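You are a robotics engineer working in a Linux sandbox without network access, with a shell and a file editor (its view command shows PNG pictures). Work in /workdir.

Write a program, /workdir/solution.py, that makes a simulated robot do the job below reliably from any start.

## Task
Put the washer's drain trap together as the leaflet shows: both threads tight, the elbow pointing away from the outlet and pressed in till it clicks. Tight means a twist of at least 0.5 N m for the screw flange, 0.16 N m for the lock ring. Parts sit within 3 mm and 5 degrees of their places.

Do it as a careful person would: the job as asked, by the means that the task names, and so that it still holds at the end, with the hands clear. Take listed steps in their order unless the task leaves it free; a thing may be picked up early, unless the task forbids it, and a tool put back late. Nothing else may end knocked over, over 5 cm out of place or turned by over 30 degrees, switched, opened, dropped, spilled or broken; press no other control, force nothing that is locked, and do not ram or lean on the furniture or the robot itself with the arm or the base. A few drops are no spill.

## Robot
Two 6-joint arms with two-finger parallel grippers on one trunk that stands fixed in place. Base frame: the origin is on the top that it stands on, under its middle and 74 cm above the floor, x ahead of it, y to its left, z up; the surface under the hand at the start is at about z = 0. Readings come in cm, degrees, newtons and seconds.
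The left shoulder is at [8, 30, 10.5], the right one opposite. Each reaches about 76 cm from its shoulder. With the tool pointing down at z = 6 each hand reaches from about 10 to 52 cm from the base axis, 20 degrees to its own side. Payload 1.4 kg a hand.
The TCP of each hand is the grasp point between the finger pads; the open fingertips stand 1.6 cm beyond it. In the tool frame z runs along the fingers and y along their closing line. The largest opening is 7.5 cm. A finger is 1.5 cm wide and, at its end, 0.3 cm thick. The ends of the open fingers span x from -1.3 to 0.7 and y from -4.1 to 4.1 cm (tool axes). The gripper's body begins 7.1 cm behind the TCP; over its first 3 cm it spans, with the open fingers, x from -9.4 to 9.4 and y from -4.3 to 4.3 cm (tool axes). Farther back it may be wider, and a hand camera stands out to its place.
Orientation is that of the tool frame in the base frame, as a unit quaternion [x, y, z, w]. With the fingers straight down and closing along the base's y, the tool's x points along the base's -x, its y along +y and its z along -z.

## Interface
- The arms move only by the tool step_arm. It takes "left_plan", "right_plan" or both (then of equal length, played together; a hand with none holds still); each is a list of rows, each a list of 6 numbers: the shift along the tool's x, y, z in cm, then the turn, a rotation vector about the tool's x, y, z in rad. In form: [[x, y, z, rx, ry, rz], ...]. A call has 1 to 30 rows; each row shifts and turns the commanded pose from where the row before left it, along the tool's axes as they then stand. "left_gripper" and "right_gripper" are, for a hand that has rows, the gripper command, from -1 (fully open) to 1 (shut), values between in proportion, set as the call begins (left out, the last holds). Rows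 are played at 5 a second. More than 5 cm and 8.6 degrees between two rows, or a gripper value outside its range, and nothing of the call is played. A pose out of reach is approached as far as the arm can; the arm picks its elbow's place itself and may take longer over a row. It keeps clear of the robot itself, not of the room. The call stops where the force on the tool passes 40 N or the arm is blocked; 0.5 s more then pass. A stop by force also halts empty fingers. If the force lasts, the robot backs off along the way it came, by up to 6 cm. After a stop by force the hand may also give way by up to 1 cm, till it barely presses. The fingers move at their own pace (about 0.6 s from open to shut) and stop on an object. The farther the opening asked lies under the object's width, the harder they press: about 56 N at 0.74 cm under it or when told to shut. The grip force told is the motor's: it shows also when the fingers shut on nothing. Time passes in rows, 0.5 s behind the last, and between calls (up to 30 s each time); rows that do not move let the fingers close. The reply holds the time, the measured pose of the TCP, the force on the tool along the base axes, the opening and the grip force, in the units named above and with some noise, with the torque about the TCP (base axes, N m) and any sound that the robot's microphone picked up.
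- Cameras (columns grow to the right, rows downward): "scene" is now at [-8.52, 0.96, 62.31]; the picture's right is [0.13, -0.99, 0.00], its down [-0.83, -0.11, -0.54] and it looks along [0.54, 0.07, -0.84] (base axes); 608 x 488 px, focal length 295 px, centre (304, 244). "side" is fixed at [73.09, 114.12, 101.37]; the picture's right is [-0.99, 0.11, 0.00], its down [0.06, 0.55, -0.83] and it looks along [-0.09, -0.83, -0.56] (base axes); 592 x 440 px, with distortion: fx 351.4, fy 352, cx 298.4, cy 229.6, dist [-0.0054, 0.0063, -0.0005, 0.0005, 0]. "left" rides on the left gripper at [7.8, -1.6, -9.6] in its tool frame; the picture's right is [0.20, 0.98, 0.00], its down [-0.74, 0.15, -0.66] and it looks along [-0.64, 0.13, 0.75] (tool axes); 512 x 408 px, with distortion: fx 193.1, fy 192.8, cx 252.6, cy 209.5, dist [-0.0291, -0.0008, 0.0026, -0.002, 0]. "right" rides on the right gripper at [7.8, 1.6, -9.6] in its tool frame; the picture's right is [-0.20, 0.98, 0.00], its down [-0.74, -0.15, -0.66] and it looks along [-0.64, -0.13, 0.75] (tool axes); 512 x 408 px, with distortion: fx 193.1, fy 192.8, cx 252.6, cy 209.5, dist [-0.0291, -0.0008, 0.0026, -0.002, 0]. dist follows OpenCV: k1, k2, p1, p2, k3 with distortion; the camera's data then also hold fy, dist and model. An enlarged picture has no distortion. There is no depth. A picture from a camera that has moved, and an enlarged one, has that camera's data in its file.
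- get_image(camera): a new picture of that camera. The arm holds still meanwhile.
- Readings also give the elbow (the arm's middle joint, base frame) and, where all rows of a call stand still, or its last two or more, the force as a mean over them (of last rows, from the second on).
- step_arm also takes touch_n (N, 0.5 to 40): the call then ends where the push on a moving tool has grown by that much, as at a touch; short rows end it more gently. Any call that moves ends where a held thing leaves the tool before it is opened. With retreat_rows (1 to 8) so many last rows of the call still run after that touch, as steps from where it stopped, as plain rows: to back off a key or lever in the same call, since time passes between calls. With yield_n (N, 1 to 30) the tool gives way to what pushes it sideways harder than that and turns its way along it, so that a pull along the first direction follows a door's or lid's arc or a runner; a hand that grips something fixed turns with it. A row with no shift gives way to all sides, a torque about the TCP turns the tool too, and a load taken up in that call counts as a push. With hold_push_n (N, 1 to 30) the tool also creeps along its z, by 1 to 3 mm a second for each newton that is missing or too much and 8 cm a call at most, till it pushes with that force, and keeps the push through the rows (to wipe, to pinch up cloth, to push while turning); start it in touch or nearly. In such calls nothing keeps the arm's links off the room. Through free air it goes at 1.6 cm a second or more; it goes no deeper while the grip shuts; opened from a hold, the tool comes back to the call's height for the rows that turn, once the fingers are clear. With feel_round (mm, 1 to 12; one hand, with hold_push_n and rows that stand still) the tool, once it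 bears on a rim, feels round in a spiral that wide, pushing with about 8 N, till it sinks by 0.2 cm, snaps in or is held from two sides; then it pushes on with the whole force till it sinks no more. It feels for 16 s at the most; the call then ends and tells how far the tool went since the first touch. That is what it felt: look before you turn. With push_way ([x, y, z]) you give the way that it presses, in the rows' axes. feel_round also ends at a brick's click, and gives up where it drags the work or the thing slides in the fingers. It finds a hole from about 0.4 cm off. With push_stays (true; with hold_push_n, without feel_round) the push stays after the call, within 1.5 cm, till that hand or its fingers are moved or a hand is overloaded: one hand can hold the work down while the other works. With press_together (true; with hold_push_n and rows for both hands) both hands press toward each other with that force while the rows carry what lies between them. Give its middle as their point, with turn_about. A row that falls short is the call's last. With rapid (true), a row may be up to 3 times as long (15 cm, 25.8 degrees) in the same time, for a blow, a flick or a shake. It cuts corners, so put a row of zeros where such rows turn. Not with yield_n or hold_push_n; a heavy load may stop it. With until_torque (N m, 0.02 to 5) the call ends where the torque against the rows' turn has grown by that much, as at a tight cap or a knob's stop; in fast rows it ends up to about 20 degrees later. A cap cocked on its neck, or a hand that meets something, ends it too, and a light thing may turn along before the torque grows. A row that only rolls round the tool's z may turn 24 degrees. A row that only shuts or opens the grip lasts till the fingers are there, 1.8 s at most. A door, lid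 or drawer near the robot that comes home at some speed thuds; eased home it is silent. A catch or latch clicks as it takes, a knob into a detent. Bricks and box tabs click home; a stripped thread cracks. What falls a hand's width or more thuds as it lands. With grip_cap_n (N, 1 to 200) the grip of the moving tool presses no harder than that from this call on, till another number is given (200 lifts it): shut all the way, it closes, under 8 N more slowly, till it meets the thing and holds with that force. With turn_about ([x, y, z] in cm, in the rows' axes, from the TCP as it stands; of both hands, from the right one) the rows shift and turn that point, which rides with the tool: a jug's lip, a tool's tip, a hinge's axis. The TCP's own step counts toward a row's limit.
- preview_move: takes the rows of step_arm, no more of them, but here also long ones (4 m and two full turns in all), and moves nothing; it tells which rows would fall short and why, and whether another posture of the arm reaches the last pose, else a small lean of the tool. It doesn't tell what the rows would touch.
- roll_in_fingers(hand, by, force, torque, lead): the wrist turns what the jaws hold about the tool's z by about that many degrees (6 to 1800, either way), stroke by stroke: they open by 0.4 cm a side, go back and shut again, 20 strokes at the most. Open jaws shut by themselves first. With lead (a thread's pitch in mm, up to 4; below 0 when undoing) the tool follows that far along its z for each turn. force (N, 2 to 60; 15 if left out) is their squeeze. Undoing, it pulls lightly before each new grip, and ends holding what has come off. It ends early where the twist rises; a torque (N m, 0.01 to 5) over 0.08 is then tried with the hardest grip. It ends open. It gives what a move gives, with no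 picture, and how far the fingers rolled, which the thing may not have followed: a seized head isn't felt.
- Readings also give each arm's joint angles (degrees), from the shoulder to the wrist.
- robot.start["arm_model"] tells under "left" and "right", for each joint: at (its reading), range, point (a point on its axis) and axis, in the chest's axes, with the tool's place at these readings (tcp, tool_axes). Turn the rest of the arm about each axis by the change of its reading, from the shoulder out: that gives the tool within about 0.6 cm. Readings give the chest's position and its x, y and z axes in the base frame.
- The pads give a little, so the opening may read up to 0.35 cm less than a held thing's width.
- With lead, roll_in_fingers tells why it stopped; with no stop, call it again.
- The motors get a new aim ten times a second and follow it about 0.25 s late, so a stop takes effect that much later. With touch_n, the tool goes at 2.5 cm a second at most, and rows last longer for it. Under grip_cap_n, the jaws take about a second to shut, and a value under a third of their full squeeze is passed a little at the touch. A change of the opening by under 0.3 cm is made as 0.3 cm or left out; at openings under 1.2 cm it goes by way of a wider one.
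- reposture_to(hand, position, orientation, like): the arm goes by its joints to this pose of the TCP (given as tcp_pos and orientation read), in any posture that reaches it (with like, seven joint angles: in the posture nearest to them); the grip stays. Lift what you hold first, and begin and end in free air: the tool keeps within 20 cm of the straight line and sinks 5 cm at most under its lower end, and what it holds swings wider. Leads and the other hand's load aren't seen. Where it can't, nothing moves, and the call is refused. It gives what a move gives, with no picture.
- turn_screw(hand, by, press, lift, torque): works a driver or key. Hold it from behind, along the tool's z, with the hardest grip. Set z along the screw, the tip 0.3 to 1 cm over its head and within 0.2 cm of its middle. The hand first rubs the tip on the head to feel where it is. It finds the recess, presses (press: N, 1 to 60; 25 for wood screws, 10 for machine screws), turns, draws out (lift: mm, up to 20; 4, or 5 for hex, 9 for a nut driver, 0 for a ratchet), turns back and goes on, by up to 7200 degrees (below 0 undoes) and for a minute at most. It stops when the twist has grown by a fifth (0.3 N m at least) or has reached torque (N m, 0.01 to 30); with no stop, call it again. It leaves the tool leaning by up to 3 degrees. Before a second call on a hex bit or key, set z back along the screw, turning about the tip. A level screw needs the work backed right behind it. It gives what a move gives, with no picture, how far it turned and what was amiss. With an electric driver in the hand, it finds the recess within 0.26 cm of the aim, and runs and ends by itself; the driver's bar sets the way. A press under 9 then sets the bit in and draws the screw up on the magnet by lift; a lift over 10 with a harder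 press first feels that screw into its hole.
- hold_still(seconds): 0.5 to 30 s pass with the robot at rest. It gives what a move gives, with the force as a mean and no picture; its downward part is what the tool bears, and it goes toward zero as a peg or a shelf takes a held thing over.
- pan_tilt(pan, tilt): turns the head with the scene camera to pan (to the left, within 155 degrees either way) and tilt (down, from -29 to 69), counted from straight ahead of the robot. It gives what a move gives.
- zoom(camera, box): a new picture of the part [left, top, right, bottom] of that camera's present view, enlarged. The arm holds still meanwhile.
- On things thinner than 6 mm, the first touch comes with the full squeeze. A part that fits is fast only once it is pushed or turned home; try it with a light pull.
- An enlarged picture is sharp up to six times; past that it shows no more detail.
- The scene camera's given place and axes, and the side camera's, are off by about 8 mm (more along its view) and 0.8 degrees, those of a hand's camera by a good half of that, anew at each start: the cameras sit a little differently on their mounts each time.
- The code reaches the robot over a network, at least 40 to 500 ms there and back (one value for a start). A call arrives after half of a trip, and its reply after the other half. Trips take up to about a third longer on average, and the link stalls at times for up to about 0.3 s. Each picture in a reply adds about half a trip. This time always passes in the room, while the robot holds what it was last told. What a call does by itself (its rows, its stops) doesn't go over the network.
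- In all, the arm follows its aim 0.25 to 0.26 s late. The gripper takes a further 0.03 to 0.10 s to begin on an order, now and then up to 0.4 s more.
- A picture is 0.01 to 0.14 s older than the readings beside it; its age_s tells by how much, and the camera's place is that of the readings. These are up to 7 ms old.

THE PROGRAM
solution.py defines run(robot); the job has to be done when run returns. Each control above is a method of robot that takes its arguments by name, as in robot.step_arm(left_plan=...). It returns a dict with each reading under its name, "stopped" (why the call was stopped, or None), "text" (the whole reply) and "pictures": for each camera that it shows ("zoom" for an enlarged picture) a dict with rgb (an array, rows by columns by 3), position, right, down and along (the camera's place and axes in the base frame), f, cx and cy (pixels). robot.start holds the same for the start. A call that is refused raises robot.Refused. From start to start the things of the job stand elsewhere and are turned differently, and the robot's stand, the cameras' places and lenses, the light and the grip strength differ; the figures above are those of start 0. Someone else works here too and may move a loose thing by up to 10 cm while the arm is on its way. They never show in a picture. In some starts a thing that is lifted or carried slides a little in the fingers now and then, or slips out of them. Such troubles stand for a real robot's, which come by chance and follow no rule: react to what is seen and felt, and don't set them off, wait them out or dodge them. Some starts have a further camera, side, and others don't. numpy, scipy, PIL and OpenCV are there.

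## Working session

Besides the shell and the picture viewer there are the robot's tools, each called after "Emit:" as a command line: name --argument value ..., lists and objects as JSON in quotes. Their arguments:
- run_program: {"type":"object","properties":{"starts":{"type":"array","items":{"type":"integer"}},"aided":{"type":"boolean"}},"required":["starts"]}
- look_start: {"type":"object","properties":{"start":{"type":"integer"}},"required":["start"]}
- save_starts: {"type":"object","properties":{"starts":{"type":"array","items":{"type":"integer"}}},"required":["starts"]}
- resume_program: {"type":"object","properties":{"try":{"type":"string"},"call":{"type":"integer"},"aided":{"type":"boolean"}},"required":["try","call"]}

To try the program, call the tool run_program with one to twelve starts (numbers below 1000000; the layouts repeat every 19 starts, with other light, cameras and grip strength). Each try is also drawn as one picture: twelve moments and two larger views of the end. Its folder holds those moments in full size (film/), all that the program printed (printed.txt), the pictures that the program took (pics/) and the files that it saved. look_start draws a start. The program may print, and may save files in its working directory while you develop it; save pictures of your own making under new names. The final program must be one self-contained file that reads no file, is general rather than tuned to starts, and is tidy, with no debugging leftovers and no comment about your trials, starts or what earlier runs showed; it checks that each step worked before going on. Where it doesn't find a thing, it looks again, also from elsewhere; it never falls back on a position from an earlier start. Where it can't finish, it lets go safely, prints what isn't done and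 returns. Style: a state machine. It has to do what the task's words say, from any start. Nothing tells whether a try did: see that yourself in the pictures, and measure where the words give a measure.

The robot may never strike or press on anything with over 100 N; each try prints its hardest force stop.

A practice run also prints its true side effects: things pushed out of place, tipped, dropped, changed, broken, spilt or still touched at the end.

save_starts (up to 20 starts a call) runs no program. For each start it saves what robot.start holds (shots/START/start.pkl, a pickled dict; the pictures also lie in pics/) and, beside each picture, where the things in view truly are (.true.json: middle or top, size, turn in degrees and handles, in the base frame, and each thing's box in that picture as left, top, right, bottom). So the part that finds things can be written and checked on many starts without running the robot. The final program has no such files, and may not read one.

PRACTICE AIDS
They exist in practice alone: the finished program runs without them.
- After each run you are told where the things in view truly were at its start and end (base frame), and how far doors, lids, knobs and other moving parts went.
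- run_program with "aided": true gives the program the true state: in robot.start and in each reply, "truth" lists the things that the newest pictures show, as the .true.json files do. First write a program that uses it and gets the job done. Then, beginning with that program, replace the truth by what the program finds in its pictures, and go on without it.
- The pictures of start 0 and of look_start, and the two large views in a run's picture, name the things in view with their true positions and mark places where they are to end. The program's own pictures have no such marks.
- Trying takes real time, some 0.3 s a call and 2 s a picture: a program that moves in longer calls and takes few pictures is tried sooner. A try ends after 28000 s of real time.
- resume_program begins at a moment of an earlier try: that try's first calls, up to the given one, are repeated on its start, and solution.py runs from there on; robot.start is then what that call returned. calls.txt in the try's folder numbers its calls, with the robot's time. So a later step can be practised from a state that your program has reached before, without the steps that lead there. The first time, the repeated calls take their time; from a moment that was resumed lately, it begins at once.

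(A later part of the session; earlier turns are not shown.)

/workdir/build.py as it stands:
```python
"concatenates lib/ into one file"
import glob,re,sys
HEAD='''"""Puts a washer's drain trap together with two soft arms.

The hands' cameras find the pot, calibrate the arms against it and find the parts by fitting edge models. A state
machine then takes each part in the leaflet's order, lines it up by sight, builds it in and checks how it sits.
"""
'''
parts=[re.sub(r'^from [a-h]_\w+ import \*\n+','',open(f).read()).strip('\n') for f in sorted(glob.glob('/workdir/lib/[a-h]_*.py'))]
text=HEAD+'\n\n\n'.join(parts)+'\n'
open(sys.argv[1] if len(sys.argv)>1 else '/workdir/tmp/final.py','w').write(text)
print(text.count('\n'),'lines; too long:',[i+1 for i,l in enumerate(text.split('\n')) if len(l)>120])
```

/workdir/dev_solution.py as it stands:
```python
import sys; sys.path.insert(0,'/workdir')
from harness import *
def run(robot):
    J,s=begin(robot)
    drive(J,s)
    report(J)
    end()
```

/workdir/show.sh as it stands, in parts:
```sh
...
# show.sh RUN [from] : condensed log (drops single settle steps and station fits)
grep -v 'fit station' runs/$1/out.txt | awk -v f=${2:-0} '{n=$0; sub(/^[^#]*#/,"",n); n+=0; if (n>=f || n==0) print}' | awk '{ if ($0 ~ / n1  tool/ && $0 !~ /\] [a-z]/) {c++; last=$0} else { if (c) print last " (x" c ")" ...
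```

Emit:
run_program --starts '[20,21,22,23,25,26,27,28,31,32,33,34]' --aided true

```text
start 20: the program ran to its end; ended at 1464 s after 952 calls; force stops 0; side effects: none; picture: runs/037_start20/film.png
truly, at the start (base frame, cm): water seal cup middle [44.3, -20.8, 3.7], turned 12.0 degrees; flange gasket middle [40.0, 18.0, 2.4], turned -90.0 degrees; odour pipe middle [41.3, -31.1, 5.6], turned 15.0 degrees; lint basket middle [15.0, 6.8, 2.7], turned 78.0 degrees; rubber bush middle [11.1, -0.9, 1.1], turned 92.0 degrees; screw flange middle [28.5, -25.8, 3.3], turned -90.0 degrees; lock ring middle [22.7, 21.5, 2.6], turned -70.0 degrees; hose elbow middle [18.2, -8.0, 1.6], turned 113.0 degrees; trap leaflet middle [60.7, -10.9, 13.3], turned -90.0 degrees; trap pot middle [36.5, -2.4, 5.5], turned -90.0 degrees; trap board middle [34.5, -3.0, 1.5], turned -90.0 degrees; yellow t-shirt middle [35.0, -58.1, 0.2], its own corners (two of the hem, then the upper outer ends) [[51.7, -35.0, 0.2], [18.4, -35.0, 0.2], [9.8, -69.6, 0.3], [60.2, -69.6, 0.3]], the middle of its top edge [35.0, -78.4, 0.2], 100% lying open; clothes tray middle [65.6, 7.2, -16.7], turned -90.0 degrees
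truly, at the end (base frame, cm): water seal cup middle [36.8, -2.8, 6.3], turned 30.0 degrees; flange gasket middle [36.6, -2.8, 10.0], turned -69.0 degrees; odour pipe middle [36.7, -3.0, 10.0], turned 65.0 degrees; rubber bush middle [36.6, -2.9, 16.1], turned 75.0 degrees; screw flange middle [36.6, -2.9, 11.5], turned -64.0 degrees; lock ring middle [36.6, -2.9, 14.7], turned -157.0 degrees; hose elbow middle [36.6, -5.0, 18.2], turned -90.0 degrees; yellow t-shirt middle [35.0, -58.1, 0.2], its own corners (two of the hem, then the upper outer ends) [[51.7, -35.0, 0.2], [18.4, -35.0, 0.2], [9.8, -69.6, 0.3], [60.2, -69.6, 0.3]], the middle of its top edge [35.0, -78.4, 0.2], 100% lying open
Setback: the pipe could not be lined up.
Setback: the bush caught on its way in.
Setback: the bush caught on its way in.
Setback: the elbow caught on its way in.
Setback: the elbow caught on its way in.
Setback: the elbow caught on its way in.
Setback: the elbow caught on its way in.
Setback: the elbow caught on its way in.
Setback: the elbow caught on its way in.
Setback: the elbow caught on its way in.
Setback: the elbow caught on its way in.
Setback: the elbow caught on its way in.
Setback: the elbow caught on its way in.
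Setback: the elbow caught on its way in.
Setback: the elbow caught on its way in.
The drain trap is put together.

start 21: the program ran to its end; ended at 1270 s after 813 calls; force stops 0; side effects: none; picture: runs/037_start21/film.png
truly, at the start (base frame, cm): water seal cup middle [39.3, -16.1, 3.7], turned 78.0 degrees; flange gasket middle [40.0, 18.0, 2.4], turned -90.0 degrees; odour pipe middle [43.0, -27.5, 5.6], turned -89.0 degrees; lint basket middle [22.8, 9.2, 3.6], turned -26.0 degrees; rubber bush middle [17.8, -3.0, 1.1], turned -125.0 degrees; screw flange middle [28.5, -25.8, 3.3], turned -90.0 degrees; lock ring middle [26.5, 25.1, 2.6], turned 139.0 degrees; hose elbow middle [15.6, -13.4, 1.7], turned -74.0 degrees; trap pot middle [36.5, -2.4, 5.5], turned -90.0 degrees; trap board middle [34.5, -3.0, 1.5], turned -90.0 degrees; yellow t-shirt middle [35.0, -58.1, 0.2], its own corners (two of the hem, then the upper outer ends) [[51.7, -35.0, 0.2], [18.4, -35.0, 0.2], [9.8, -69.6, 0.3], [60.2, -69.6, 0.3]], the middle of its top edge [35.0, -78.4, 0.2], 100% lying open; trap leaflet middle [63.5, 2.4, 13.3], turned -95.0 degrees
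truly, at the end (base frame, cm): water seal cup middle [36.6, -3.2, 6.3], turned 98.0 degrees; flange gasket middle [36.6, -3.1, 10.0], turned -57.0 degrees; odour pipe middle [36.7, -3.1, 10.0], turned -46.0 degrees; lint basket middle [36.7, -3.1, 13.7], turned -25.0 degrees; rubber bush middle [36.6, -3.1, 16.1], turned -154.0 degrees; screw flange middle [36.6, -3.1, 11.5], turned -55.0 degrees; lock ring middle [36.6, -3.1, 14.7], turned 96.0 degrees; hose elbow middle [36.6, -5.2, 18.2], turned -90.0 degrees; yellow t-shirt middle [35.0, -58.1, 0.2], its own corners (two of the hem, then the upper outer ends) [[51.7, -35.0, 0.2], [18.4, -35.0, 0.2], [9.8, -69.6, 0.3], [60.2, -69.6, 0.3]], the middle of its top edge [35.0, -78.4, 0.2], 100% lying open
Setback: the flange is not where it was.
Setback: the basket caught on its way in.
Setback: the lock ring caught on its way in.
Setback: the lock ring caught on its way in.
Setback: the lock ring caught on its way in.
Setback: the bush caught on its way in.
Setback: the bush caught on its way in.
Setback: the elbow is not in the fingers.
Setback: the right arm was stopped on its way.
The drain trap is put together.

start 22: the program ran to its end; ended at 1027 s after 747 calls; force stops 4, the hardest at 47 N; side effects: none; picture: runs/037_start22/film.png
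truly, at the start (base frame, cm): water seal cup middle [44.7, -8.7, 3.7], turned 51.0 degrees; flange gasket middle [40.0, 28.0, 2.4], turned -90.0 degrees; odour pipe middle [32.4, -8.1, 5.6], turned 96.0 degrees; lint basket middle [15.8, 18.5, 1.8], turned -94.0 degrees; rubber bush middle [18.2, 8.7, 1.1], turned 106.0 degrees; screw flange middle [20.0, -15.7, 3.2], turned 116.0 degrees; lock ring middle [19.7, 34.7, 2.3], turned 161.0 degrees; hose elbow middle [15.2, -0.5, 1.7], turned 28.0 degrees; yellow t-shirt middle [35.0, -48.1, 0.2], its own corners (two of the hem, then the upper outer ends) [[51.7, -25.0, 0.2], [18.4, -25.0, 0.2], [9.8, -59.6, 0.3], [60.2, -59.6, 0.3]], the middle of its top edge [35.0, -68.4, 0.2], 100% lying open; trap pot middle [36.5, 7.6, 5.5], turned -90.0 degrees; trap board middle [34.5, 7.0, 1.5], turned -90.0 degrees; trap leaflet middle [61.7, 14.8, 13.3], turned -90.0 degrees
truly, at the end (base frame, cm): water seal cup middle [36.5, 7.0, 6.3], turned 68.0 degrees; flange gasket middle [36.4, 7.0, 10.0], turned -38.0 degrees; odour pipe middle [36.5, 7.0, 10.0], turned 119.0 degrees; lint basket middle [15.8, 18.5, 1.8], turned -94.0 degrees; rubber bush middle [18.2, 8.7, 1.1], turned 106.0 degrees; screw flange middle [36.5, 7.0, 11.5], turned 164.0 degrees; lock ring middle [19.7, 34.8, 2.3], turned 161.0 degrees; hose elbow middle [15.2, -0.5, 1.7], turned 28.0 degrees; yellow t-shirt middle [35.0, -48.1, 0.2], its own corners (two of the hem, then the upper outer ends) [[51.7, -25.0, 0.2], [18.4, -25.0, 0.2], [9.8, -59.6, 0.3], [60.2, -59.6, 0.3]], the middle of its top edge [35.0, -68.4, 0.2], 100% lying open; trap pot middle [36.5, 7.6, 5.5], turned -91.0 degrees; trap board middle [34.5, 7.0, 1.5], turned -90.0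 degrees
Setback: the fingers did not get round the basket.
Setback: the fingers did not get round the basket.
Setback: the fingers did not get round the basket.
Setback: the fingers did not get round the basket.
Setback: the fingers did not get round the basket.
Setback: the fingers did not get round the basket.
Setback: the fingers did not get round the basket.
Setback: the fingers did not get round the basket.
Setback: the fingers did not get round the basket.
Setback: the fingers did not get round the basket.
Setback: the fingers did not get round the basket.
Setback: the fingers did not get round the basket.
Setback: the fingers did not get round the basket.
Not done: not built in: basket, lock ring, bush, elbow.

start 23: the program ran to its end; ended at 1399 s after 823 calls; force stops 0; side effects: none; picture: runs/037_start23/film.png
truly, at the start (base frame, cm): water seal cup middle [45.6, -21.8, 3.7], turned 144.0 degrees; flange gasket middle [40.0, 13.0, 2.4], turned -90.0 degrees; odour pipe middle [46.8, -30.3, 5.6], turned -95.0 degrees; lint basket middle [17.3, -4.3, 2.7], turned -130.0 degrees; rubber bush middle [21.4, 3.2, 2.0], turned 67.0 degrees; screw flange middle [25.3, -30.7, 3.3], turned -132.0 degrees; lock ring middle [19.8, 12.1, 2.4], turned 103.0 degrees; hose elbow middle [15.5, -15.3, 1.7], turned 100.0 degrees; trap pot middle [36.5, -7.4, 5.5], turned -90.0 degrees; trap board middle [34.5, -8.0, 1.5], turned -90.0 degrees; trap leaflet middle [62.2, -15.6, 13.3], turned -88.0 degrees; yellow t-shirt middle [35.0, -63.1, 0.2], its own corners (two of the hem, then the upper outer ends) [[51.7, -40.0, 0.2], [18.4, -40.0, 0.2], [9.8, -74.6, 0.3], [60.2, -74.6, 0.3]], the middle of its top edge [35.0, -83.4, 0.2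], 100% lying open; clip-on peg middle [27.0, 31.0, -29.5], turned -180.0 degrees; clip-on peg middle [27.0, 27.2, -29.5], turned -180.0 degrees; clip-on peg middle [27.0, 34.8, -29.5], turned -180.0 degrees; clip-on peg middle [27.0, 23.4, -29.5], turned -180.0 degrees
truly, at the end (base frame, cm): water seal cup middle [36.5, -8.0, 6.3], turned 122.0 degrees; flange gasket middle [36.6, -8.0, 10.0], turned -73.0 degrees; odour pipe middle [36.5, -7.9, 10.0], turned -58.0 degrees; lint basket middle [36.4, -7.8, 13.7], turned -158.0 degrees; rubber bush middle [24.1, 2.3, 2.0], turned 47.0 degrees; screw flange middle [36.5, -7.9, 11.5], turned -65.0 degrees; lock ring middle [36.5, -7.9, 14.7], turned 4.0 degrees; hose elbow middle [15.5, -15.3, 1.7], turned 100.0 degrees; yellow t-shirt middle [35.0, -63.1, 0.2], its own corners (two of the hem, then the upper outer ends) [[51.7, -40.0, 0.2], [18.4, -40.0, 0.2], [9.8, -74.6, 0.3], [60.2, -74.6, 0.3]], the middle of its top edge [35.0, -83.4, 0.2], 100% lying open; trap pot middle [36.5, -7.3, 5.5], turned -90.0 degrees; trap board middle [34.5, -8.0, 1.5], turned -90.0 degrees
truly, parts that move: clip-on peg jaw turns from 0 (shut) to 30 (open) degrees: -0 at the start, -0 to -0 on the way, -0 at the end; clip-on peg jaw turns from 0 (shut) to 30 (open) degrees: -0 at the start, -0 to -0 on the way, -0 at the end; clip-on peg jaw turns from 0 (shut) to 30 (open) degrees: -0 at the start, -0 to -0 on the way, -0 at the end
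Setback: the basket caught on its way in.
Setback: the basket caught on its way in.
Setback: the bush caught on its way in.
Setback: the bush caught on its way in.
Setback: the bush caught on its way in.
Setback: the bush caught on its way in.
Setback: the bush caught on its way in.
Setback: the bush is not where it was.
Setback: the bush is not where it was.
Setback: the bush is not where it was.
Setback: the bush is not where it was.
Setback: the bush is not where it was.
Setback: the bush is not where it was.
Setback: the bush is not where it was.
Setback: the bush is not where it was.
Not done: not built in: bush, elbow.

start 25: the simulator could not run this start; take another

start 26: the program ran to its end; ended at 1185 s after 771 calls; force stops 0; side effects: none; picture: runs/037_start26/film.png
truly, at the start (base frame, cm): water seal cup middle [42.5, -12.5, 3.7], turned -90.0 degrees; flange gasket middle [40.0, 23.0, 2.4], turned -90.0 degrees; odour pipe middle [37.4, -19.7, 5.6], turned 107.0 degrees; lint basket middle [15.6, 3.6, 2.7], turned 140.0 degrees; rubber bush middle [24.5, 6.0, 2.0], turned -90.0 degrees; screw flange middle [26.3, -19.4, 3.3], turned 101.0 degrees; lock ring middle [26.4, 22.4, 2.6], turned -173.0 degrees; hose elbow middle [15.8, -5.0, 1.7], turned 168.0 degrees; yellow t-shirt middle [35.0, -53.1, 0.2], its own corners (two of the hem, then the upper outer ends) [[51.7, -30.0, 0.2], [18.4, -30.0, 0.2], [9.8, -64.6, 0.3], [60.2, -64.6, 0.3]], the middle of its top edge [35.0, -73.4, 0.2], 100% lying open; trap pot middle [36.5, 2.6, 5.5], turned -90.0 degrees; trap board middle [34.5, 2.0, 1.5], turned -90.0 degrees; trap leaflet middle [65.4, -2.1, 13.3], turned -90.0 degrees; clip-on peg middle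 [27.0, 37.2, -29.5], turned -180.0 degrees; airer arm middle [41.8, 37.3, -32.0], turned 0.0 degrees; clip-on peg middle [27.0, 41.0, -29.5], turned -180.0 degrees
truly, at the end (base frame, cm): water seal cup middle [36.7, 2.1, 6.3], turned -71.0 degrees; flange gasket middle [36.5, 2.1, 10.0], turned -49.0 degrees; odour pipe middle [36.6, 2.1, 10.0], turned 137.0 degrees; lint basket middle [36.6, 2.1, 13.7], turned 155.0 degrees; rubber bush middle [36.6, 2.1, 16.1], turned -73.0 degrees; screw flange middle [36.6, 2.1, 11.5], turned 117.0 degrees; lock ring middle [36.6, 2.1, 14.7], turned 164.0 degrees; hose elbow middle [36.6, 0.0, 18.2], turned -90.0 degrees; yellow t-shirt middle [35.0, -53.1, 0.2], its own corners (two of the hem, then the upper outer ends) [[51.7, -30.0, 0.2], [18.4, -30.0, 0.2], [9.8, -64.6, 0.3], [60.2, -64.6, 0.3]], the middle of its top edge [35.0, -73.4, 0.2], 100% lying open; trap pot middle [36.6, 2.7, 5.5], turned -90.0 degrees
truly, parts that move: clip-on peg jaw turns from 0 (shut) to 30 (open) degrees: -0 at the start, -0 to -0 on the way, -0 at the end
Setback: the fingers did not get round the gasket.
Setback: the basket caught on its way in.
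Setback: the lock ring caught on its way in.
Setback: the lock ring caught on its way in.
Setback: the lock ring caught on its way in.
Setback: the bush caught on its way in.
Setback: the elbow caught on its way in.
Setback: the elbow caught on its way in.
Setback: the elbow caught on its way in.
Setback: the elbow caught on its way in.
Setback: the elbow caught on its way in.
The drain trap is put together.

start 27: the program ran to its end; ended at 1681 s after 1154 calls; force stops 0; side effects: none; picture: runs/037_start27/film.png
truly, at the start (base frame, cm): water seal cup middle [45.8, -24.0, 3.7], turned 98.0 degrees; flange gasket middle [40.0, 18.0, 2.4], turned -90.0 degrees; odour pipe middle [32.9, -25.1, 5.6], turned 78.0 degrees; lint basket middle [10.3, 8.7, 2.7], turned 48.0 degrees; rubber bush middle [20.2, 0.6, 1.7], turned -112.0 degrees; screw flange middle [19.7, -26.3, 3.1], turned -156.0 degrees; lock ring middle [28.0, 23.7, 2.6], turned 41.0 degrees; hose elbow middle [24.5, -10.2, 3.9], turned -90.0 degrees; trap pot middle [36.5, -2.4, 5.5], turned -90.0 degrees; trap board middle [34.5, -3.0, 1.5], turned -90.0 degrees; yellow t-shirt middle [35.0, -58.1, 0.2], its own corners (two of the hem, then the upper outer ends) [[51.7, -35.0, 0.2], [18.4, -35.0, 0.2], [9.8, -69.6, 0.3], [60.2, -69.6, 0.3]], the middle of its top edge [35.0, -78.4, 0.2], 100% lying open; trap leaflet middle [61.5, 2.6, 13.3], turned -92.0 degrees
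truly, at the end (base frame, cm): water seal cup middle [36.7, -3.0, 6.3], turned 127.0 degrees; flange gasket middle [36.5, -2.9, 10.0], turned -37.0 degrees; odour pipe middle [36.6, -3.0, 10.0], turned 119.0 degrees; lint basket middle [36.7, -3.1, 13.7], turned 68.0 degrees; rubber bush middle [24.2, 8.2, 2.0], turned 1.0 degrees; screw flange middle [36.6, -3.0, 11.5], turned -40.0 degrees; lock ring middle [36.6, -3.0, 14.7], turned 1.0 degrees; hose elbow middle [24.5, -10.3, 3.8], turned -90.0 degrees; yellow t-shirt middle [35.0, -58.1, 0.2], its own corners (two of the hem, then the upper outer ends) [[51.7, -35.0, 0.2], [18.4, -35.0, 0.2], [9.8, -69.6, 0.3], [60.2, -69.6, 0.3]], the middle of its top edge [35.0, -78.4, 0.2], 100% lying open
Setback: the fingers did not get round the flange.
Setback: the fingers did not get round the flange.
Setback: the fingers did not get round the flange.
Setback: the fingers did not get round the flange.
Setback: the flange caught on its way in.
Setback: the flange caught on its way in.
Setback: the flange caught on its way in.
Setback: the flange caught on its way in.
Setback: the flange caught on its way in.
Setback: the right arm was stopped on its way.
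Setback: the flange is not in the fingers.
Setback: the basket could not be lined up.
Setback: the bush caught on its way in.
Setback: the bush caught on its way in.
Setback: the bush caught on its way in.
Setback: the bush caught on its way in.
Setback: the left arm cannot reach.
Setback: the bush sits badly in the fingers.
Setback: the bush caught on its way in.
Setback: the bush caught on its way in.
Setback: the bush caught on its way in.
Setback: the bush caught on its way in.
Setback: the left arm cannot reach.
Setback: the bush sits badly in the fingers.
Setback: the bush caught on its way in.
Not done: not built in: bush, elbow.

start 28: the program ran to its end; ended at 1034 s after 773 calls; force stops 0; side effects: none; picture: runs/037_start28/film.png
truly, at the start (base frame, cm): water seal cup middle [41.3, -8.2, 3.7], turned 158.0 degrees; flange gasket middle [40.0, 28.0, 2.4], turned -90.0 degrees; odour pipe middle [38.7, -18.4, 5.6], turned -153.0 degrees; lint basket middle [15.4, 22.0, 1.8], turned -118.0 degrees; rubber bush middle [13.5, 11.8, 1.1], turned 104.0 degrees; screw flange middle [23.9, -14.5, 3.3], turned -149.0 degrees; lock ring middle [20.1, 33.0, 2.4], turned -153.0 degrees; hose elbow middle [14.8, 2.6, 1.7], turned 170.0 degrees; yellow t-shirt middle [35.0, -48.1, 0.2], its own corners (two of the hem, then the upper outer ends) [[51.7, -25.0, 0.2], [18.4, -25.0, 0.2], [9.8, -59.6, 0.3], [60.2, -59.6, 0.3]], the middle of its top edge [35.0, -68.4, 0.2], 100% lying open; trap pot middle [36.5, 7.6, 5.5], turned -90.0 degrees; trap board middle [34.5, 7.0, 1.5], turned -90.0 degrees; trap leaflet middle [63.7, 7.8, 13.3], turned -86.0 degrees; clothes tray middle [65.6, 17.2, -16.7], turned -90.0 degrees
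truly, at the end (base frame, cm): water seal cup middle [36.5, 7.0, 6.3], turned 177.0 degrees; flange gasket middle [36.5, 7.1, 10.0], turned -12.0 degrees; odour pipe middle [36.4, 6.9, 10.0], turned -109.0 degrees; lint basket middle [15.6, 22.0, 1.8], turned -116.0 degrees; rubber bush middle [13.5, 11.8, 1.1], turned 104.0 degrees; screw flange middle [36.5, 7.0, 11.5], turned -134.0 degrees; lock ring middle [20.1, 33.0, 2.4], turned -153.0 degrees; hose elbow middle [14.8, 2.6, 1.7], turned 170.0 degrees; yellow t-shirt middle [35.0, -48.1, 0.2], its own corners (two of the hem, then the upper outer ends) [[51.7, -25.0, 0.2], [18.4, -25.0, 0.2], [9.8, -59.6, 0.3], [60.2, -59.6, 0.3]], the middle of its top edge [35.0, -68.4, 0.2], 100% lying open; trap pot middle [36.5, 7.6, 5.5], turned -91.0 degrees; trap board middle [34.5, 7.0, 1.5], turned -90.0 degrees
Setback: the flange could not be lined up.
Setback: the right arm was stopped in lifting.
Setback: the pipe is not in the fingers.
Setback: the fingers did not get round the basket.
Setback: the fingers did not get round the basket.
Setback: the fingers did not get round the basket.
Setback: the fingers did not get round the basket.
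Setback: the fingers did not get round the basket.
Setback: the fingers did not get round the basket.
Setback: the fingers did not get round the basket.
Setback: the fingers did not get round the basket.
Setback: no room for the fingers at the basket.
Setback: the fingers did not get round the basket.
Setback: the fingers did not get round the basket.
Setback: the fingers did not get round the basket.
Setback: the fingers did not get round the basket.
Not done: not built in: basket, lock ring, bush, elbow.

start 31: the simulator could not run this start; take another

start 32: the program ran to its end; ended at 1246 s after 671 calls; force stops 0; side effects: none; picture: runs/037_start32/film.png
truly, at the start (base frame, cm): water seal cup middle [44.6, -26.9, 3.7], turned 116.0 degrees; flange gasket middle [40.0, 8.0, 2.4], turned -90.0 degrees; odour pipe middle [40.2, -35.1, 5.6], turned -168.0 degrees; lint basket middle [16.4, -0.5, 2.7], turned 43.0 degrees; rubber bush middle [22.7, -10.8, 2.0], turned 151.0 degrees; screw flange middle [19.8, -33.5, 3.1], turned -92.0 degrees; lock ring middle [29.4, 13.4, 2.6], turned 163.0 degrees; hose elbow middle [15.8, -19.9, 1.7], turned -99.0 degrees; trap pot middle [36.5, -12.4, 5.5], turned -90.0 degrees; trap board middle [34.5, -13.0, 1.5], turned -90.0 degrees; trap leaflet middle [60.5, -9.5, 13.3], turned -88.0 degrees; yellow t-shirt middle [35.0, -68.1, 0.2], its own corners (two of the hem, then the upper outer ends) [[51.7, -45.0, 0.2], [18.4, -45.0, 0.2], [9.8, -79.6, 0.3], [60.2, -79.6, 0.3]], the middle of its top edge [35.0, -88.4, 0.2], 100% lying open
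truly, at the end (base frame, cm): water seal cup middle [36.3, -13.0, 6.3], turned 136.0 degrees; flange gasket middle [36.4, -13.0, 10.0], turned -142.0 degrees; odour pipe middle [36.4, -12.9, 10.0], turned -128.0 degrees; lint basket middle [36.4, -13.0, 13.7], turned 3.0 degrees; rubber bush middle [36.3, -12.9, 16.1], turned 128.0 degrees; screw flange middle [36.4, -12.9, 11.5], turned -16.0 degrees; lock ring middle [36.4, -12.9, 14.7], turned 50.0 degrees; hose elbow middle [15.8, -19.9, 1.7], turned -99.0 degrees; trap pot middle [36.4, -12.3, 5.5], turned -90.0 degrees; trap board middle [34.5, -13.0, 1.5], turned -90.0 degrees; yellow t-shirt middle [35.0, -68.1, 0.2], its own corners (two of the hem, then the upper outer ends) [[51.7, -45.0, 0.2], [18.4, -45.0, 0.2], [9.8, -79.6, 0.3], [60.2, -79.6, 0.3]], the middle of its top edge [35.0, -88.4, 0.2], 100% lying open
Setback: no room for the fingers at the elbow.
Setback: no room for the fingers at the elbow.
Setback: no room for the fingers at the elbow.
Setback: no way to take the elbow.
Setback: no way to take the elbow.
Setback: no room for the fingers at the elbow.
Setback: no way to take the elbow.
Setback: no way to take the elbow.
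Setback: the fingers did not get round the elbow.
Setback: no way to take the elbow.
Setback: no way to take the elbow.
Setback: no way to take the elbow.
Setback: no way to take the elbow.
Not done: not built in: elbow.

start 33: the program ran to its end; ended at 959 s after 549 calls; force stops 0; side effects: none; picture: runs/037_start33/film.png
truly, at the start (base frame, cm): water seal cup middle [39.6, -7.2, 3.7], turned 122.0 degrees; flange gasket middle [35.0, 28.0, 2.4], turned -90.0 degrees; odour pipe middle [42.5, -20.3, 5.6], turned -90.0 degrees; lint basket middle [7.3, 15.1, 2.7], turned -136.0 degrees; rubber bush middle [9.7, 7.7, 1.1], turned -69.0 degrees; screw flange middle [23.5, -15.8, 3.3], turned -90.0 degrees; lock ring middle [22.8, 34.5, 2.6], turned -24.0 degrees; hose elbow middle [19.5, -0.2, 3.9], turned -90.0 degrees; yellow t-shirt middle [30.0, -48.1, 0.2], its own corners (two of the hem, then the upper outer ends) [[46.7, -25.0, 0.2], [13.4, -25.0, 0.2], [4.8, -59.6, 0.3], [55.2, -59.6, 0.3]], the middle of its top edge [30.0, -68.4, 0.2], 100% lying open; trap pot middle [31.5, 7.6, 5.5], turned -90.0 degrees; trap leaflet middle [60.1, 13.9, 13.3], turned -96.0 degrees; trap board middle [29.5, 7.0, 1.5], turned -90.0 degrees
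truly, at the end (base frame, cm): water seal cup middle [31.5, 7.0, 6.3], turned 141.0 degrees; flange gasket middle [31.5, 7.1, 10.0], turned -19.0 degrees; odour pipe middle [31.4, 7.0, 10.0], turned -49.0 degrees; lint basket middle [31.4, 7.0, 13.7], turned -136.0 degrees; rubber bush middle [31.4, 7.1, 16.1], turned -39.0 degrees; screw flange middle [31.4, 7.1, 11.5], turned -74.0 degrees; lock ring middle [31.4, 7.1, 14.7], turned -128.0 degrees; hose elbow middle [31.4, 5.0, 18.2], turned -91.0 degrees; yellow t-shirt middle [30.0, -48.1, 0.2], its own corners (two of the hem, then the upper outer ends) [[46.7, -25.0, 0.2], [13.4, -25.0, 0.2], [4.8, -59.6, 0.3], [55.2, -59.6, 0.3]], the middle of its top edge [30.0, -68.4, 0.2], 100% lying open; trap pot middle [31.4, 7.7, 5.5], turned -90.0 degrees; trap board middle [29.5, 7.0, 1.5], turned -90.0 degrees
The drain trap is put together.

start 34: the program ran to its end; ended at 1000 s after 745 calls; force stops 0; side effects: none; picture: runs/037_start34/film.png
truly, at the start (base frame, cm): water seal cup middle [42.5, -17.5, 3.7], turned -90.0 degrees; flange gasket middle [40.0, 18.0, 2.4], turned -90.0 degrees; odour pipe middle [47.0, -25.8, 5.6], turned 113.0 degrees; lint basket middle [12.1, 12.1, 2.7], turned 163.0 degrees; rubber bush middle [13.3, -1.6, 1.1], turned 34.0 degrees; screw flange middle [32.2, -21.5, 3.3], turned 177.0 degrees; lock ring middle [22.1, 17.6, 2.6], turned 155.0 degrees; hose elbow middle [19.5, -17.8, 2.3], turned -115.0 degrees; trap pot middle [36.5, -2.4, 5.5], turned -90.0 degrees; trap board middle [34.5, -3.0, 1.5], turned -90.0 degrees; yellow t-shirt middle [35.0, -58.1, 0.2], its own corners (two of the hem, then the upper outer ends) [[51.7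, -35.0, 0.2], [18.4, -35.0, 0.2], [9.8, -69.6, 0.3], [60.2, -69.6, 0.3]], the middle of its top edge [35.0, -78.4, 0.2], 100% lying open; trap leaflet middle [65.6, -1.2, 13.3], turned -96.0 degrees; folded green t-shirt middle [65.9, 7.5, -14.4], turned 1.0 degrees; folded blue t-shirt middle [65.6, 7.3, -16.5], turned -1.0 degrees; clothes tray middle [65.6, 7.2, -16.7], turned -90.0 degrees
truly, at the end (base frame, cm): water seal cup middle [36.6, -3.0, 6.3], turned -71.0 degrees; flange gasket middle [36.6, -3.1, 10.0], turned -48.0 degrees; odour pipe middle [36.5, -2.9, 10.0], turned 154.0 degrees; lint basket middle [36.6, -2.9, 13.7], turned 123.0 degrees; rubber bush middle [13.3, -1.6, 1.1], turned 34.0 degrees; screw flange middle [36.5, -3.0, 11.5], turned -169.0 degrees; lock ring middle [22.1, 17.6, 2.6], turned 155.0 degrees; hose elbow middle [19.5, -17.8, 2.3], turned -114.0 degrees; yellow t-shirt middle [35.0, -58.1, 0.2], its own corners (two of the hem, then the upper outer ends) [[51.7, -35.0, 0.2], [18.4, -35.0, 0.2], [9.8, -69.6, 0.3], [60.2, -69.6, 0.3]], the middle of its top edge [35.0, -78.4, 0.2], 100% lying open
Setback: the basket caught on its way in.
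Setback: the fingers did not get round the lock ring.
Setback: the fingers did not get round the lock ring.
Setback: the fingers did not get round the lock ring.
Setback: the fingers did not get round the lock ring.
Setback: the fingers did not get round the lock ring.
Setback: the fingers did not get round the lock ring.
Setback: the fingers did not get round the lock ring.
Setback: the fingers did not get round the lock ring.
Setback: the fingers did not get round the lock ring.
Setback: the fingers did not get round the lock ring.
Setback: the fingers did not get round the lock ring.
Setback: the fingers did not get round the lock ring.
Setback: the fingers did not get round the lock ring.
Not done: not built in: lock ring, bush, elbow.
```

```bash
cd /workdir; cp -r lib tmp/lib_037
cat > sh.sh <<'E'
#!/bin/bash
# sh.sh RUN FROM TO [width]
awk -v f=$2 -v t=$3 '{n=$0; if (n !~ /#/) n=last; else {sub(/^[^#]*#/,"",n); n+=0}; last=n; if (n>=f && n<=t) print}' runs/$1/out.txt | grep -v 'fit station' | sed -E 's/\{.grip_cap_n.: ([0-9]+)\}/cap\1/; s/  +/ /g; s/\[ /[/g; s/ from\([^)]*\)//' | cut -c1-${4:-170}
E
chmod +x sh.sh; for s in 22 28 34 32; do echo "-- $s"; grep -E '^==' runs/037_start$s/out.txt | awk '{printf "%s:%s.%s ",$2,$3,$4}' | grep -oE '#[0-9]+:(basket|lockring|elbow)\.pick' | head -20 | tr '\n' ' '; echo; done
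```

```text
-- 22
#331:basket.pick #363:basket.pick #396:basket.pick #429:basket.pick #460:basket.pick #492:basket.pick #527:basket.pick #559:basket.pick #592:basket.pick #623:basket.pick #655:basket.pick #686:basket.pick #719:basket.pick 
-- 28
#374:basket.pick #406:basket.pick #438:basket.pick #471:basket.pick #501:basket.pick #532:basket.pick #564:basket.pick #597:basket.pick #632:basket.pick #646:basket.pick #678:basket.pick #711:basket.pick #745:basket.pick 
-- 34
#296:basket.pick #349:lockring.pick #380:lockring.pick #410:lockring.pick #440:lockring.pick #471:lockring.pick #501:lockring.pick #533:lockring.pick #564:lockring.pick #595:lockring.pick #626:lockring.pick #656:lockring.pick #687:lockring.pick #718:lockring.pick 
-- 32
#330:basket.pick #376:lockring.pick #534:elbow.pick #549:elbow.pick #563:elbow.pick #579:elbow.pick #586:elbow.pick #594:elbow.pick #608:elbow.pick #615:elbow.pick #622:elbow.pick #644:elbow.pick #651:elbow.pick #660:elbow.pick #667:elbow.pick 
```

```bash
cd /workdir; for d in runs/037_*; do echo "$d $(stat -c %y $d/out.txt 2>/dev/null | cut -c12-19) $(grep '^==' $d/out.txt 2>/dev/null | tail -1)"; done; ./sh.sh 037_start34 349 381
```

```text
runs/037_start20 09:27:30 == #950 end finish cpu183 wall2958 t1454
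runs/037_start21 09:19:37 == #810 end finish cpu169 wall2466 t1261
runs/037_start22 09:02:15 == #745 basket finish cpu114 wall1404 t1020
runs/037_start23 09:20:12 == #820 bush finish cpu168 wall2521 t1393
runs/037_start26 09:17:59 == #769 end finish cpu162 wall2345 t1174
runs/037_start27 09:26:31 == #1153 bush finish cpu214 wall2902 t1678
runs/037_start28 09:02:05 == #771 basket finish cpu110 wall1394 t1027
runs/037_start31 16:25:00 == #444 lockring give_up cpu25497 wall28000 t774
runs/037_start32 09:13:44 == #670 elbow finish cpu151 wall2132 t1240
runs/037_start33 09:09:06 == #547 end finish cpu91 wall1832 t948
runs/037_start34 09:02:04 == #743 lockring finish cpu118 wall1417 t997
 #349 fit basket v2 s0.71 e38 sh0.63 (0.09 0.01 11.29 t1.5@103 y-40) c[0.08 0.08 13.94] TRUE [0.1 0.1 13.7] t0 y123.0
== #349 basket next_part cpu90 wall1017 t574
== #349 lockring pick cpu90 wall1017 t574
 #350 r n16 tool(-12.92 -33.72 30.13 t132.0@-22 y-23) w4.58 g0 F[0.5 1. 2.8] M[-0.01 -0.1 -0.04] 
 #351 l n8 tool(-15.14 20.83 12.49 t153.2@-31 y-32) w1.54 g0 F[1.6 -0.3 2.1] M[0. 0.11 0.01] 
 #352 fit lock ring v1 s0.50 e39 sh1.00 (-14.51 20.70 1.09 t1.2@-32 y-0) c[-14.47 20.68 2.79] TRUE [-14.4 20.6 2.6] t0 y155.0
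 #353 l n7 open7.5 tool(-14.79 20.94 7.06 t153.8@-29 y-28) w7.50 g0 F[-1.1 -0.9 2.4] M[0.05 0.06 -0.05] left hand out of reach, approached as far as the arm can: row 7 (r
 #354 fit lock ring v1 s0.55 e46 sh1.00 (-14.46 20.61 1.11 t0.9@-31 y-0) c[-14.43 20.6 2.81] TRUE [-14.4 20.6 2.6] t0 y155.0
 #355 l n4 tool(-14.59 20.82 6.87 t153.2@-29 y-28) w7.50 g0 F[0.5 0.6 2.1] M[0.11 0.01 0.02] left hand out of reach, approached as far as the arm can: row 3 (row 3: the a
 #356 l n1 tool(-14.71 20.71 6.76 t153.1@-30 y-30) w7.50 g0 F[-0.7 -2. 2.1] M[0.1 0. -0.04] left hand out of reach, approached as far as the arm can: row 1 (row 1: the ar
 #357 l n1 tool(-14.72 20.70 6.77 t153.1@-30 y-31) w7.50 g0 F[-0.5 -0.4 2.2] M[0.07 0.03 0.03] left hand out of reach, approached as far as the arm can: row 1 (row 1: the
 #358 l n1 tool(-14.73 20.69 6.76 t153.1@-30 y-31) w7.50 g0 F[-0.4 -0.8 2.7] M[0.05 0. -0.01] 
 #359 l n1 tool(-14.74 20.69 6.75 t153.1@-30 y-31) w7.50 g0 F[-0.3 -1.3 2.6] M[0.08 0.01 0. ] 
 #360 l n1 tool(-14.76 20.72 6.63 t153.5@-30 y-31) w7.50 g0 F[-1.6 0.2 1.8] M[0.03 -0.01 0.01] 
 #361 l n1 tool(-14.77 20.72 6.57 t153.7@-30 y-31) w7.50 g0 F[-1.1 -0.8 1.9] M[0.03 0.04 0.05] 
 #362 l n1 tool(-14.77 20.72 6.57 t153.7@-30 y-31) w7.50 g0 F[-1.2 -0.6 1.2] M[0.05 0.08 0.05] 
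 #363 l n1 tool(-14.77 20.72 6.57 t153.7@-30 y-31) w7.50 g0 F[-0.8 -0.8 1.9] M[0.04 0.04 0.03] 
 #364 l n8 tool(-14.41 20.44 7.71 t151.0@-31 y-32) w7.50 g0 F[1. -1.3 2.6] M[0.03 0.1 0.01] left hand out of reach, approached as far as the arm can: row 6 (row 6: the ar
 #365 l n1 tool(-14.39 20.44 7.77 t150.7@-31 y-32) w7.50 g0 F[1.3 -1.3 3. ] M[-0.04 0.08 0.05] left hand out of reach, approached as far as the arm can: row 1 (row 1: the
 #366 l n1 tool(-14.38 20.44 7.78 t150.7@-31 y-32) w7.50 g0 F[1.7 -1.5 1.4] M[-0.03 0.1 0.03] 
 #367 l n1 tool(-14.36 20.47 7.78 t150.7@-30 y-31) w7.50 g0 F[2.2 -1.2 1.6] M[0. 0.06 0. ] 
 #368 l n1 tool(-14.34 20.49 7.79 t150.7@-30 y-31) w7.50 g0 F[1.2 -0.8 0.9] M[0. 0.05 0.05] 
 #369 l n1 tool(-14.34 20.49 7.79 t150.7@-30 y-31) w7.50 g0 F[1.4 -0.3 1.9] M[0. 0.09 0.03] 
 #370 l n1 tool(-14.32 20.53 7.77 t150.7@-30 y-31) w7.50 g0 F[2.6 -2.8 2.3] M[0.09 0.04 0.05] 
 #371 l n1 tool(-14.32 20.51 7.78 t150.7@-30 y-30) w7.50 g0 F[1.2 -1. 3.4] M[0.07 0.04 0.06] 
 #372 l n1 tool(-14.32 20.54 7.78 t150.5@-30 y-30) w7.50 g0 F[2.2 -3.3 1.8] M[0.02 0.05 0.06] 
PRINT Setback: the fingers did not get round the lock ring.
 at seize:231 < pick:106
== #372 lockring recover cpu91 wall1042 t602
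 #373 l n1 tool(-13.39 19.69 12.09 t143.3@-32 y-34) w7.50 g0 F[1.1 0.6 -2.3] M[-0.09 -0.01 -0.01] 
 #374 l n1 open7.5 tool(-13.63 19.86 11.97 t144.1@-32 y-34) w7.50 g0 F[1.4 0.8 -2.4] M[-0.06 -0.02 0.01] 
 #375 l n6 tool(-13.60 19.72 21.13 t136.6@-33 y-35) w7.50 g0 F[-0.3 0.7 -3.4] M[-0.06 -0.03 0.03] 
== #375 lockring find_again cpu91 wall1045 t606
 #377 l n8 tool(-15.19 20.44 18.06 t168.0@-22 y31) w7.50 g0 F[-0.6 2.4 -2.7] M[-0.06 0.01 0.02] 
 #379 l n2 tool(-16.52 20.44 16.93 t166.5@-38 y-7) w7.50 g0 F[1.5 -2.3 2.4] M[0.07 0. -0.02] 
 #380 fit lock ring v1 s0.48 e28 sh1.00 (-14.43 20.57 1.01 t0.7@-15 y-0) c[-14.41 20.56 2.71] TRUE [-14.4 20.6 2.6] t0 y155.0
 #380 fit lock ring v1 s0.34 e4 sh1.00 (-14.47 22.23 3.72 t90.1@-113 y-23) c[-15.13 20.67 3.71] TRUE [-14.4 20.6 2.6] t0 y155.0
 #380 fit lock ring v1 s0.33 e5 sh1.00 (-14.26 20.27 5.02 t164.1@-32 y-131) c[-13.86 20.03 3.38] TRUE [-14.4 20.6 2.6] t0 y155.0
== #380 lockring pick cpu92 wall1052 t610
 #381 l n6 tool(-15.10 21.08 12.31 t154.2@-31 y-30) w7.50 g0 F[1.1 -2.4 1.8] M[0.04 0.02 -0.06] 
```

```bash
cd /workdir && ls && wc -l lib/*.py && tail -30 runs/037_start31/out.txt | cut -c1-220
```

```text
__pycache__
build.py
dev.py
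dev_solution.py
harness.py
lib
mont.py
pics
plot.py
rec.py
runs
sh.sh
shots
show.sh
solution.py
src
start0
tmp
   116 lib/a_geom.py
   192 lib/b_solids.py
   228 lib/c_vision.py
   131 lib/d_things.py
   290 lib/e_arm.py
   354 lib/f_scene.py
   328 lib/g_hands.py
   406 lib/h_job.py
  2045 total
PRINT Setback: SVD did not converge.
   at _raise_linalgerror_svd_nonconvergence:172 < svd:1862 < scipy.spatial.transform._rotation.Rotation.from_matrix:1159 < twist_to:78 < send:161 < send:20 < relax:284 < give_up:388
== #444 lockring give_up cpu25496 wall27999 t774
PRINT Setback: SVD did not converge.
   at _raise_linalgerror_svd_nonconvergence:172 < svd:1862 < scipy.spatial.transform._rotation.Rotation.from_matrix:1159 < twist_to:78 < send:161 < send:20 < relax:284 < give_up:388
== #444 lockring give_up cpu25496 wall27999 t774
PRINT Setback: SVD did not converge.
   at _raise_linalgerror_svd_nonconvergence:172 < svd:1862 < scipy.spatial.transform._rotation.Rotation.from_matrix:1159 < twist_to:78 < send:161 < send:20 < relax:284 < give_up:388
== #444 lockring give_up cpu25496 wall27999 t774
PRINT Setback: SVD did not converge.
   at _raise_linalgerror_svd_nonconvergence:172 < svd:1862 < scipy.spatial.transform._rotation.Rotation.from_matrix:1159 < twist_to:78 < send:161 < send:20 < relax:284 < give_up:388
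== #444 lockring give_up cpu25496 wall27999 t774
PRINT Setback: SVD did not converge.
   at _raise_linalgerror_svd_nonconvergence:172 < svd:1862 < scipy.spatial.transform._rotation.Rotation.from_matrix:1159 < twist_to:78 < send:161 < send:20 < relax:284 < give_up:388
== #444 lockring give_up cpu25496 wall27999 t774
PRINT Setback: SVD did not converge.
   at _raise_linalgerror_svd_nonconvergence:172 < svd:1862 < scipy.spatial.transform._rotation.Rotation.from_matrix:1159 < twist_to:78 < send:161 < send:20 < relax:284 < give_up:388
== #444 lockring give_up cpu25496 wall27999 t774
PRINT Setback: SVD did not converge.
   at _raise_linalgerror_svd_nonconvergence:172 < svd:1862 < scipy.spatial.transform._rotation.Rotation.from_matrix:1159 < twist_to:78 < send:161 < send:20 < relax:284 < give_up:388
== #444 lockring give_up cpu25497 wall27999 t774
PRINT Setback: SVD did not converge.
   at _raise_linalgerror_svd_nonconvergence:172 < svd:1862 < scipy.spatial.transform._rotation.Rotation.from_matrix:1159 < twist_to:78 < send:161 < send:20 < relax:284 < give_up:388
== #444 lockring give_up cpu25497 wall27999 t774
PRINT Setback: SVD did not converge.
   at _raise_linalgerror_svd_nonconvergence:172 < svd:1862 < scipy.spatial.transform._rotation.Rotation.from_matrix:1159 < twist_to:78 < send:161 < send:20 < relax:284 < give_up:388
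== #444 lockring give_up cpu25497 wall27999 t774
PRINT Setback: SVD did not converge.
   at _raise_linalgerror_svd_nonconvergence:172 < svd:1862 < scipy.spatial.transform._rotation.Rotation.from_matrix:1159 < twist_to:78 < send:161 < send:20 < relax:284 < give_up:388
== #444 lockring give_up cpu25497 wall28000 t774
```

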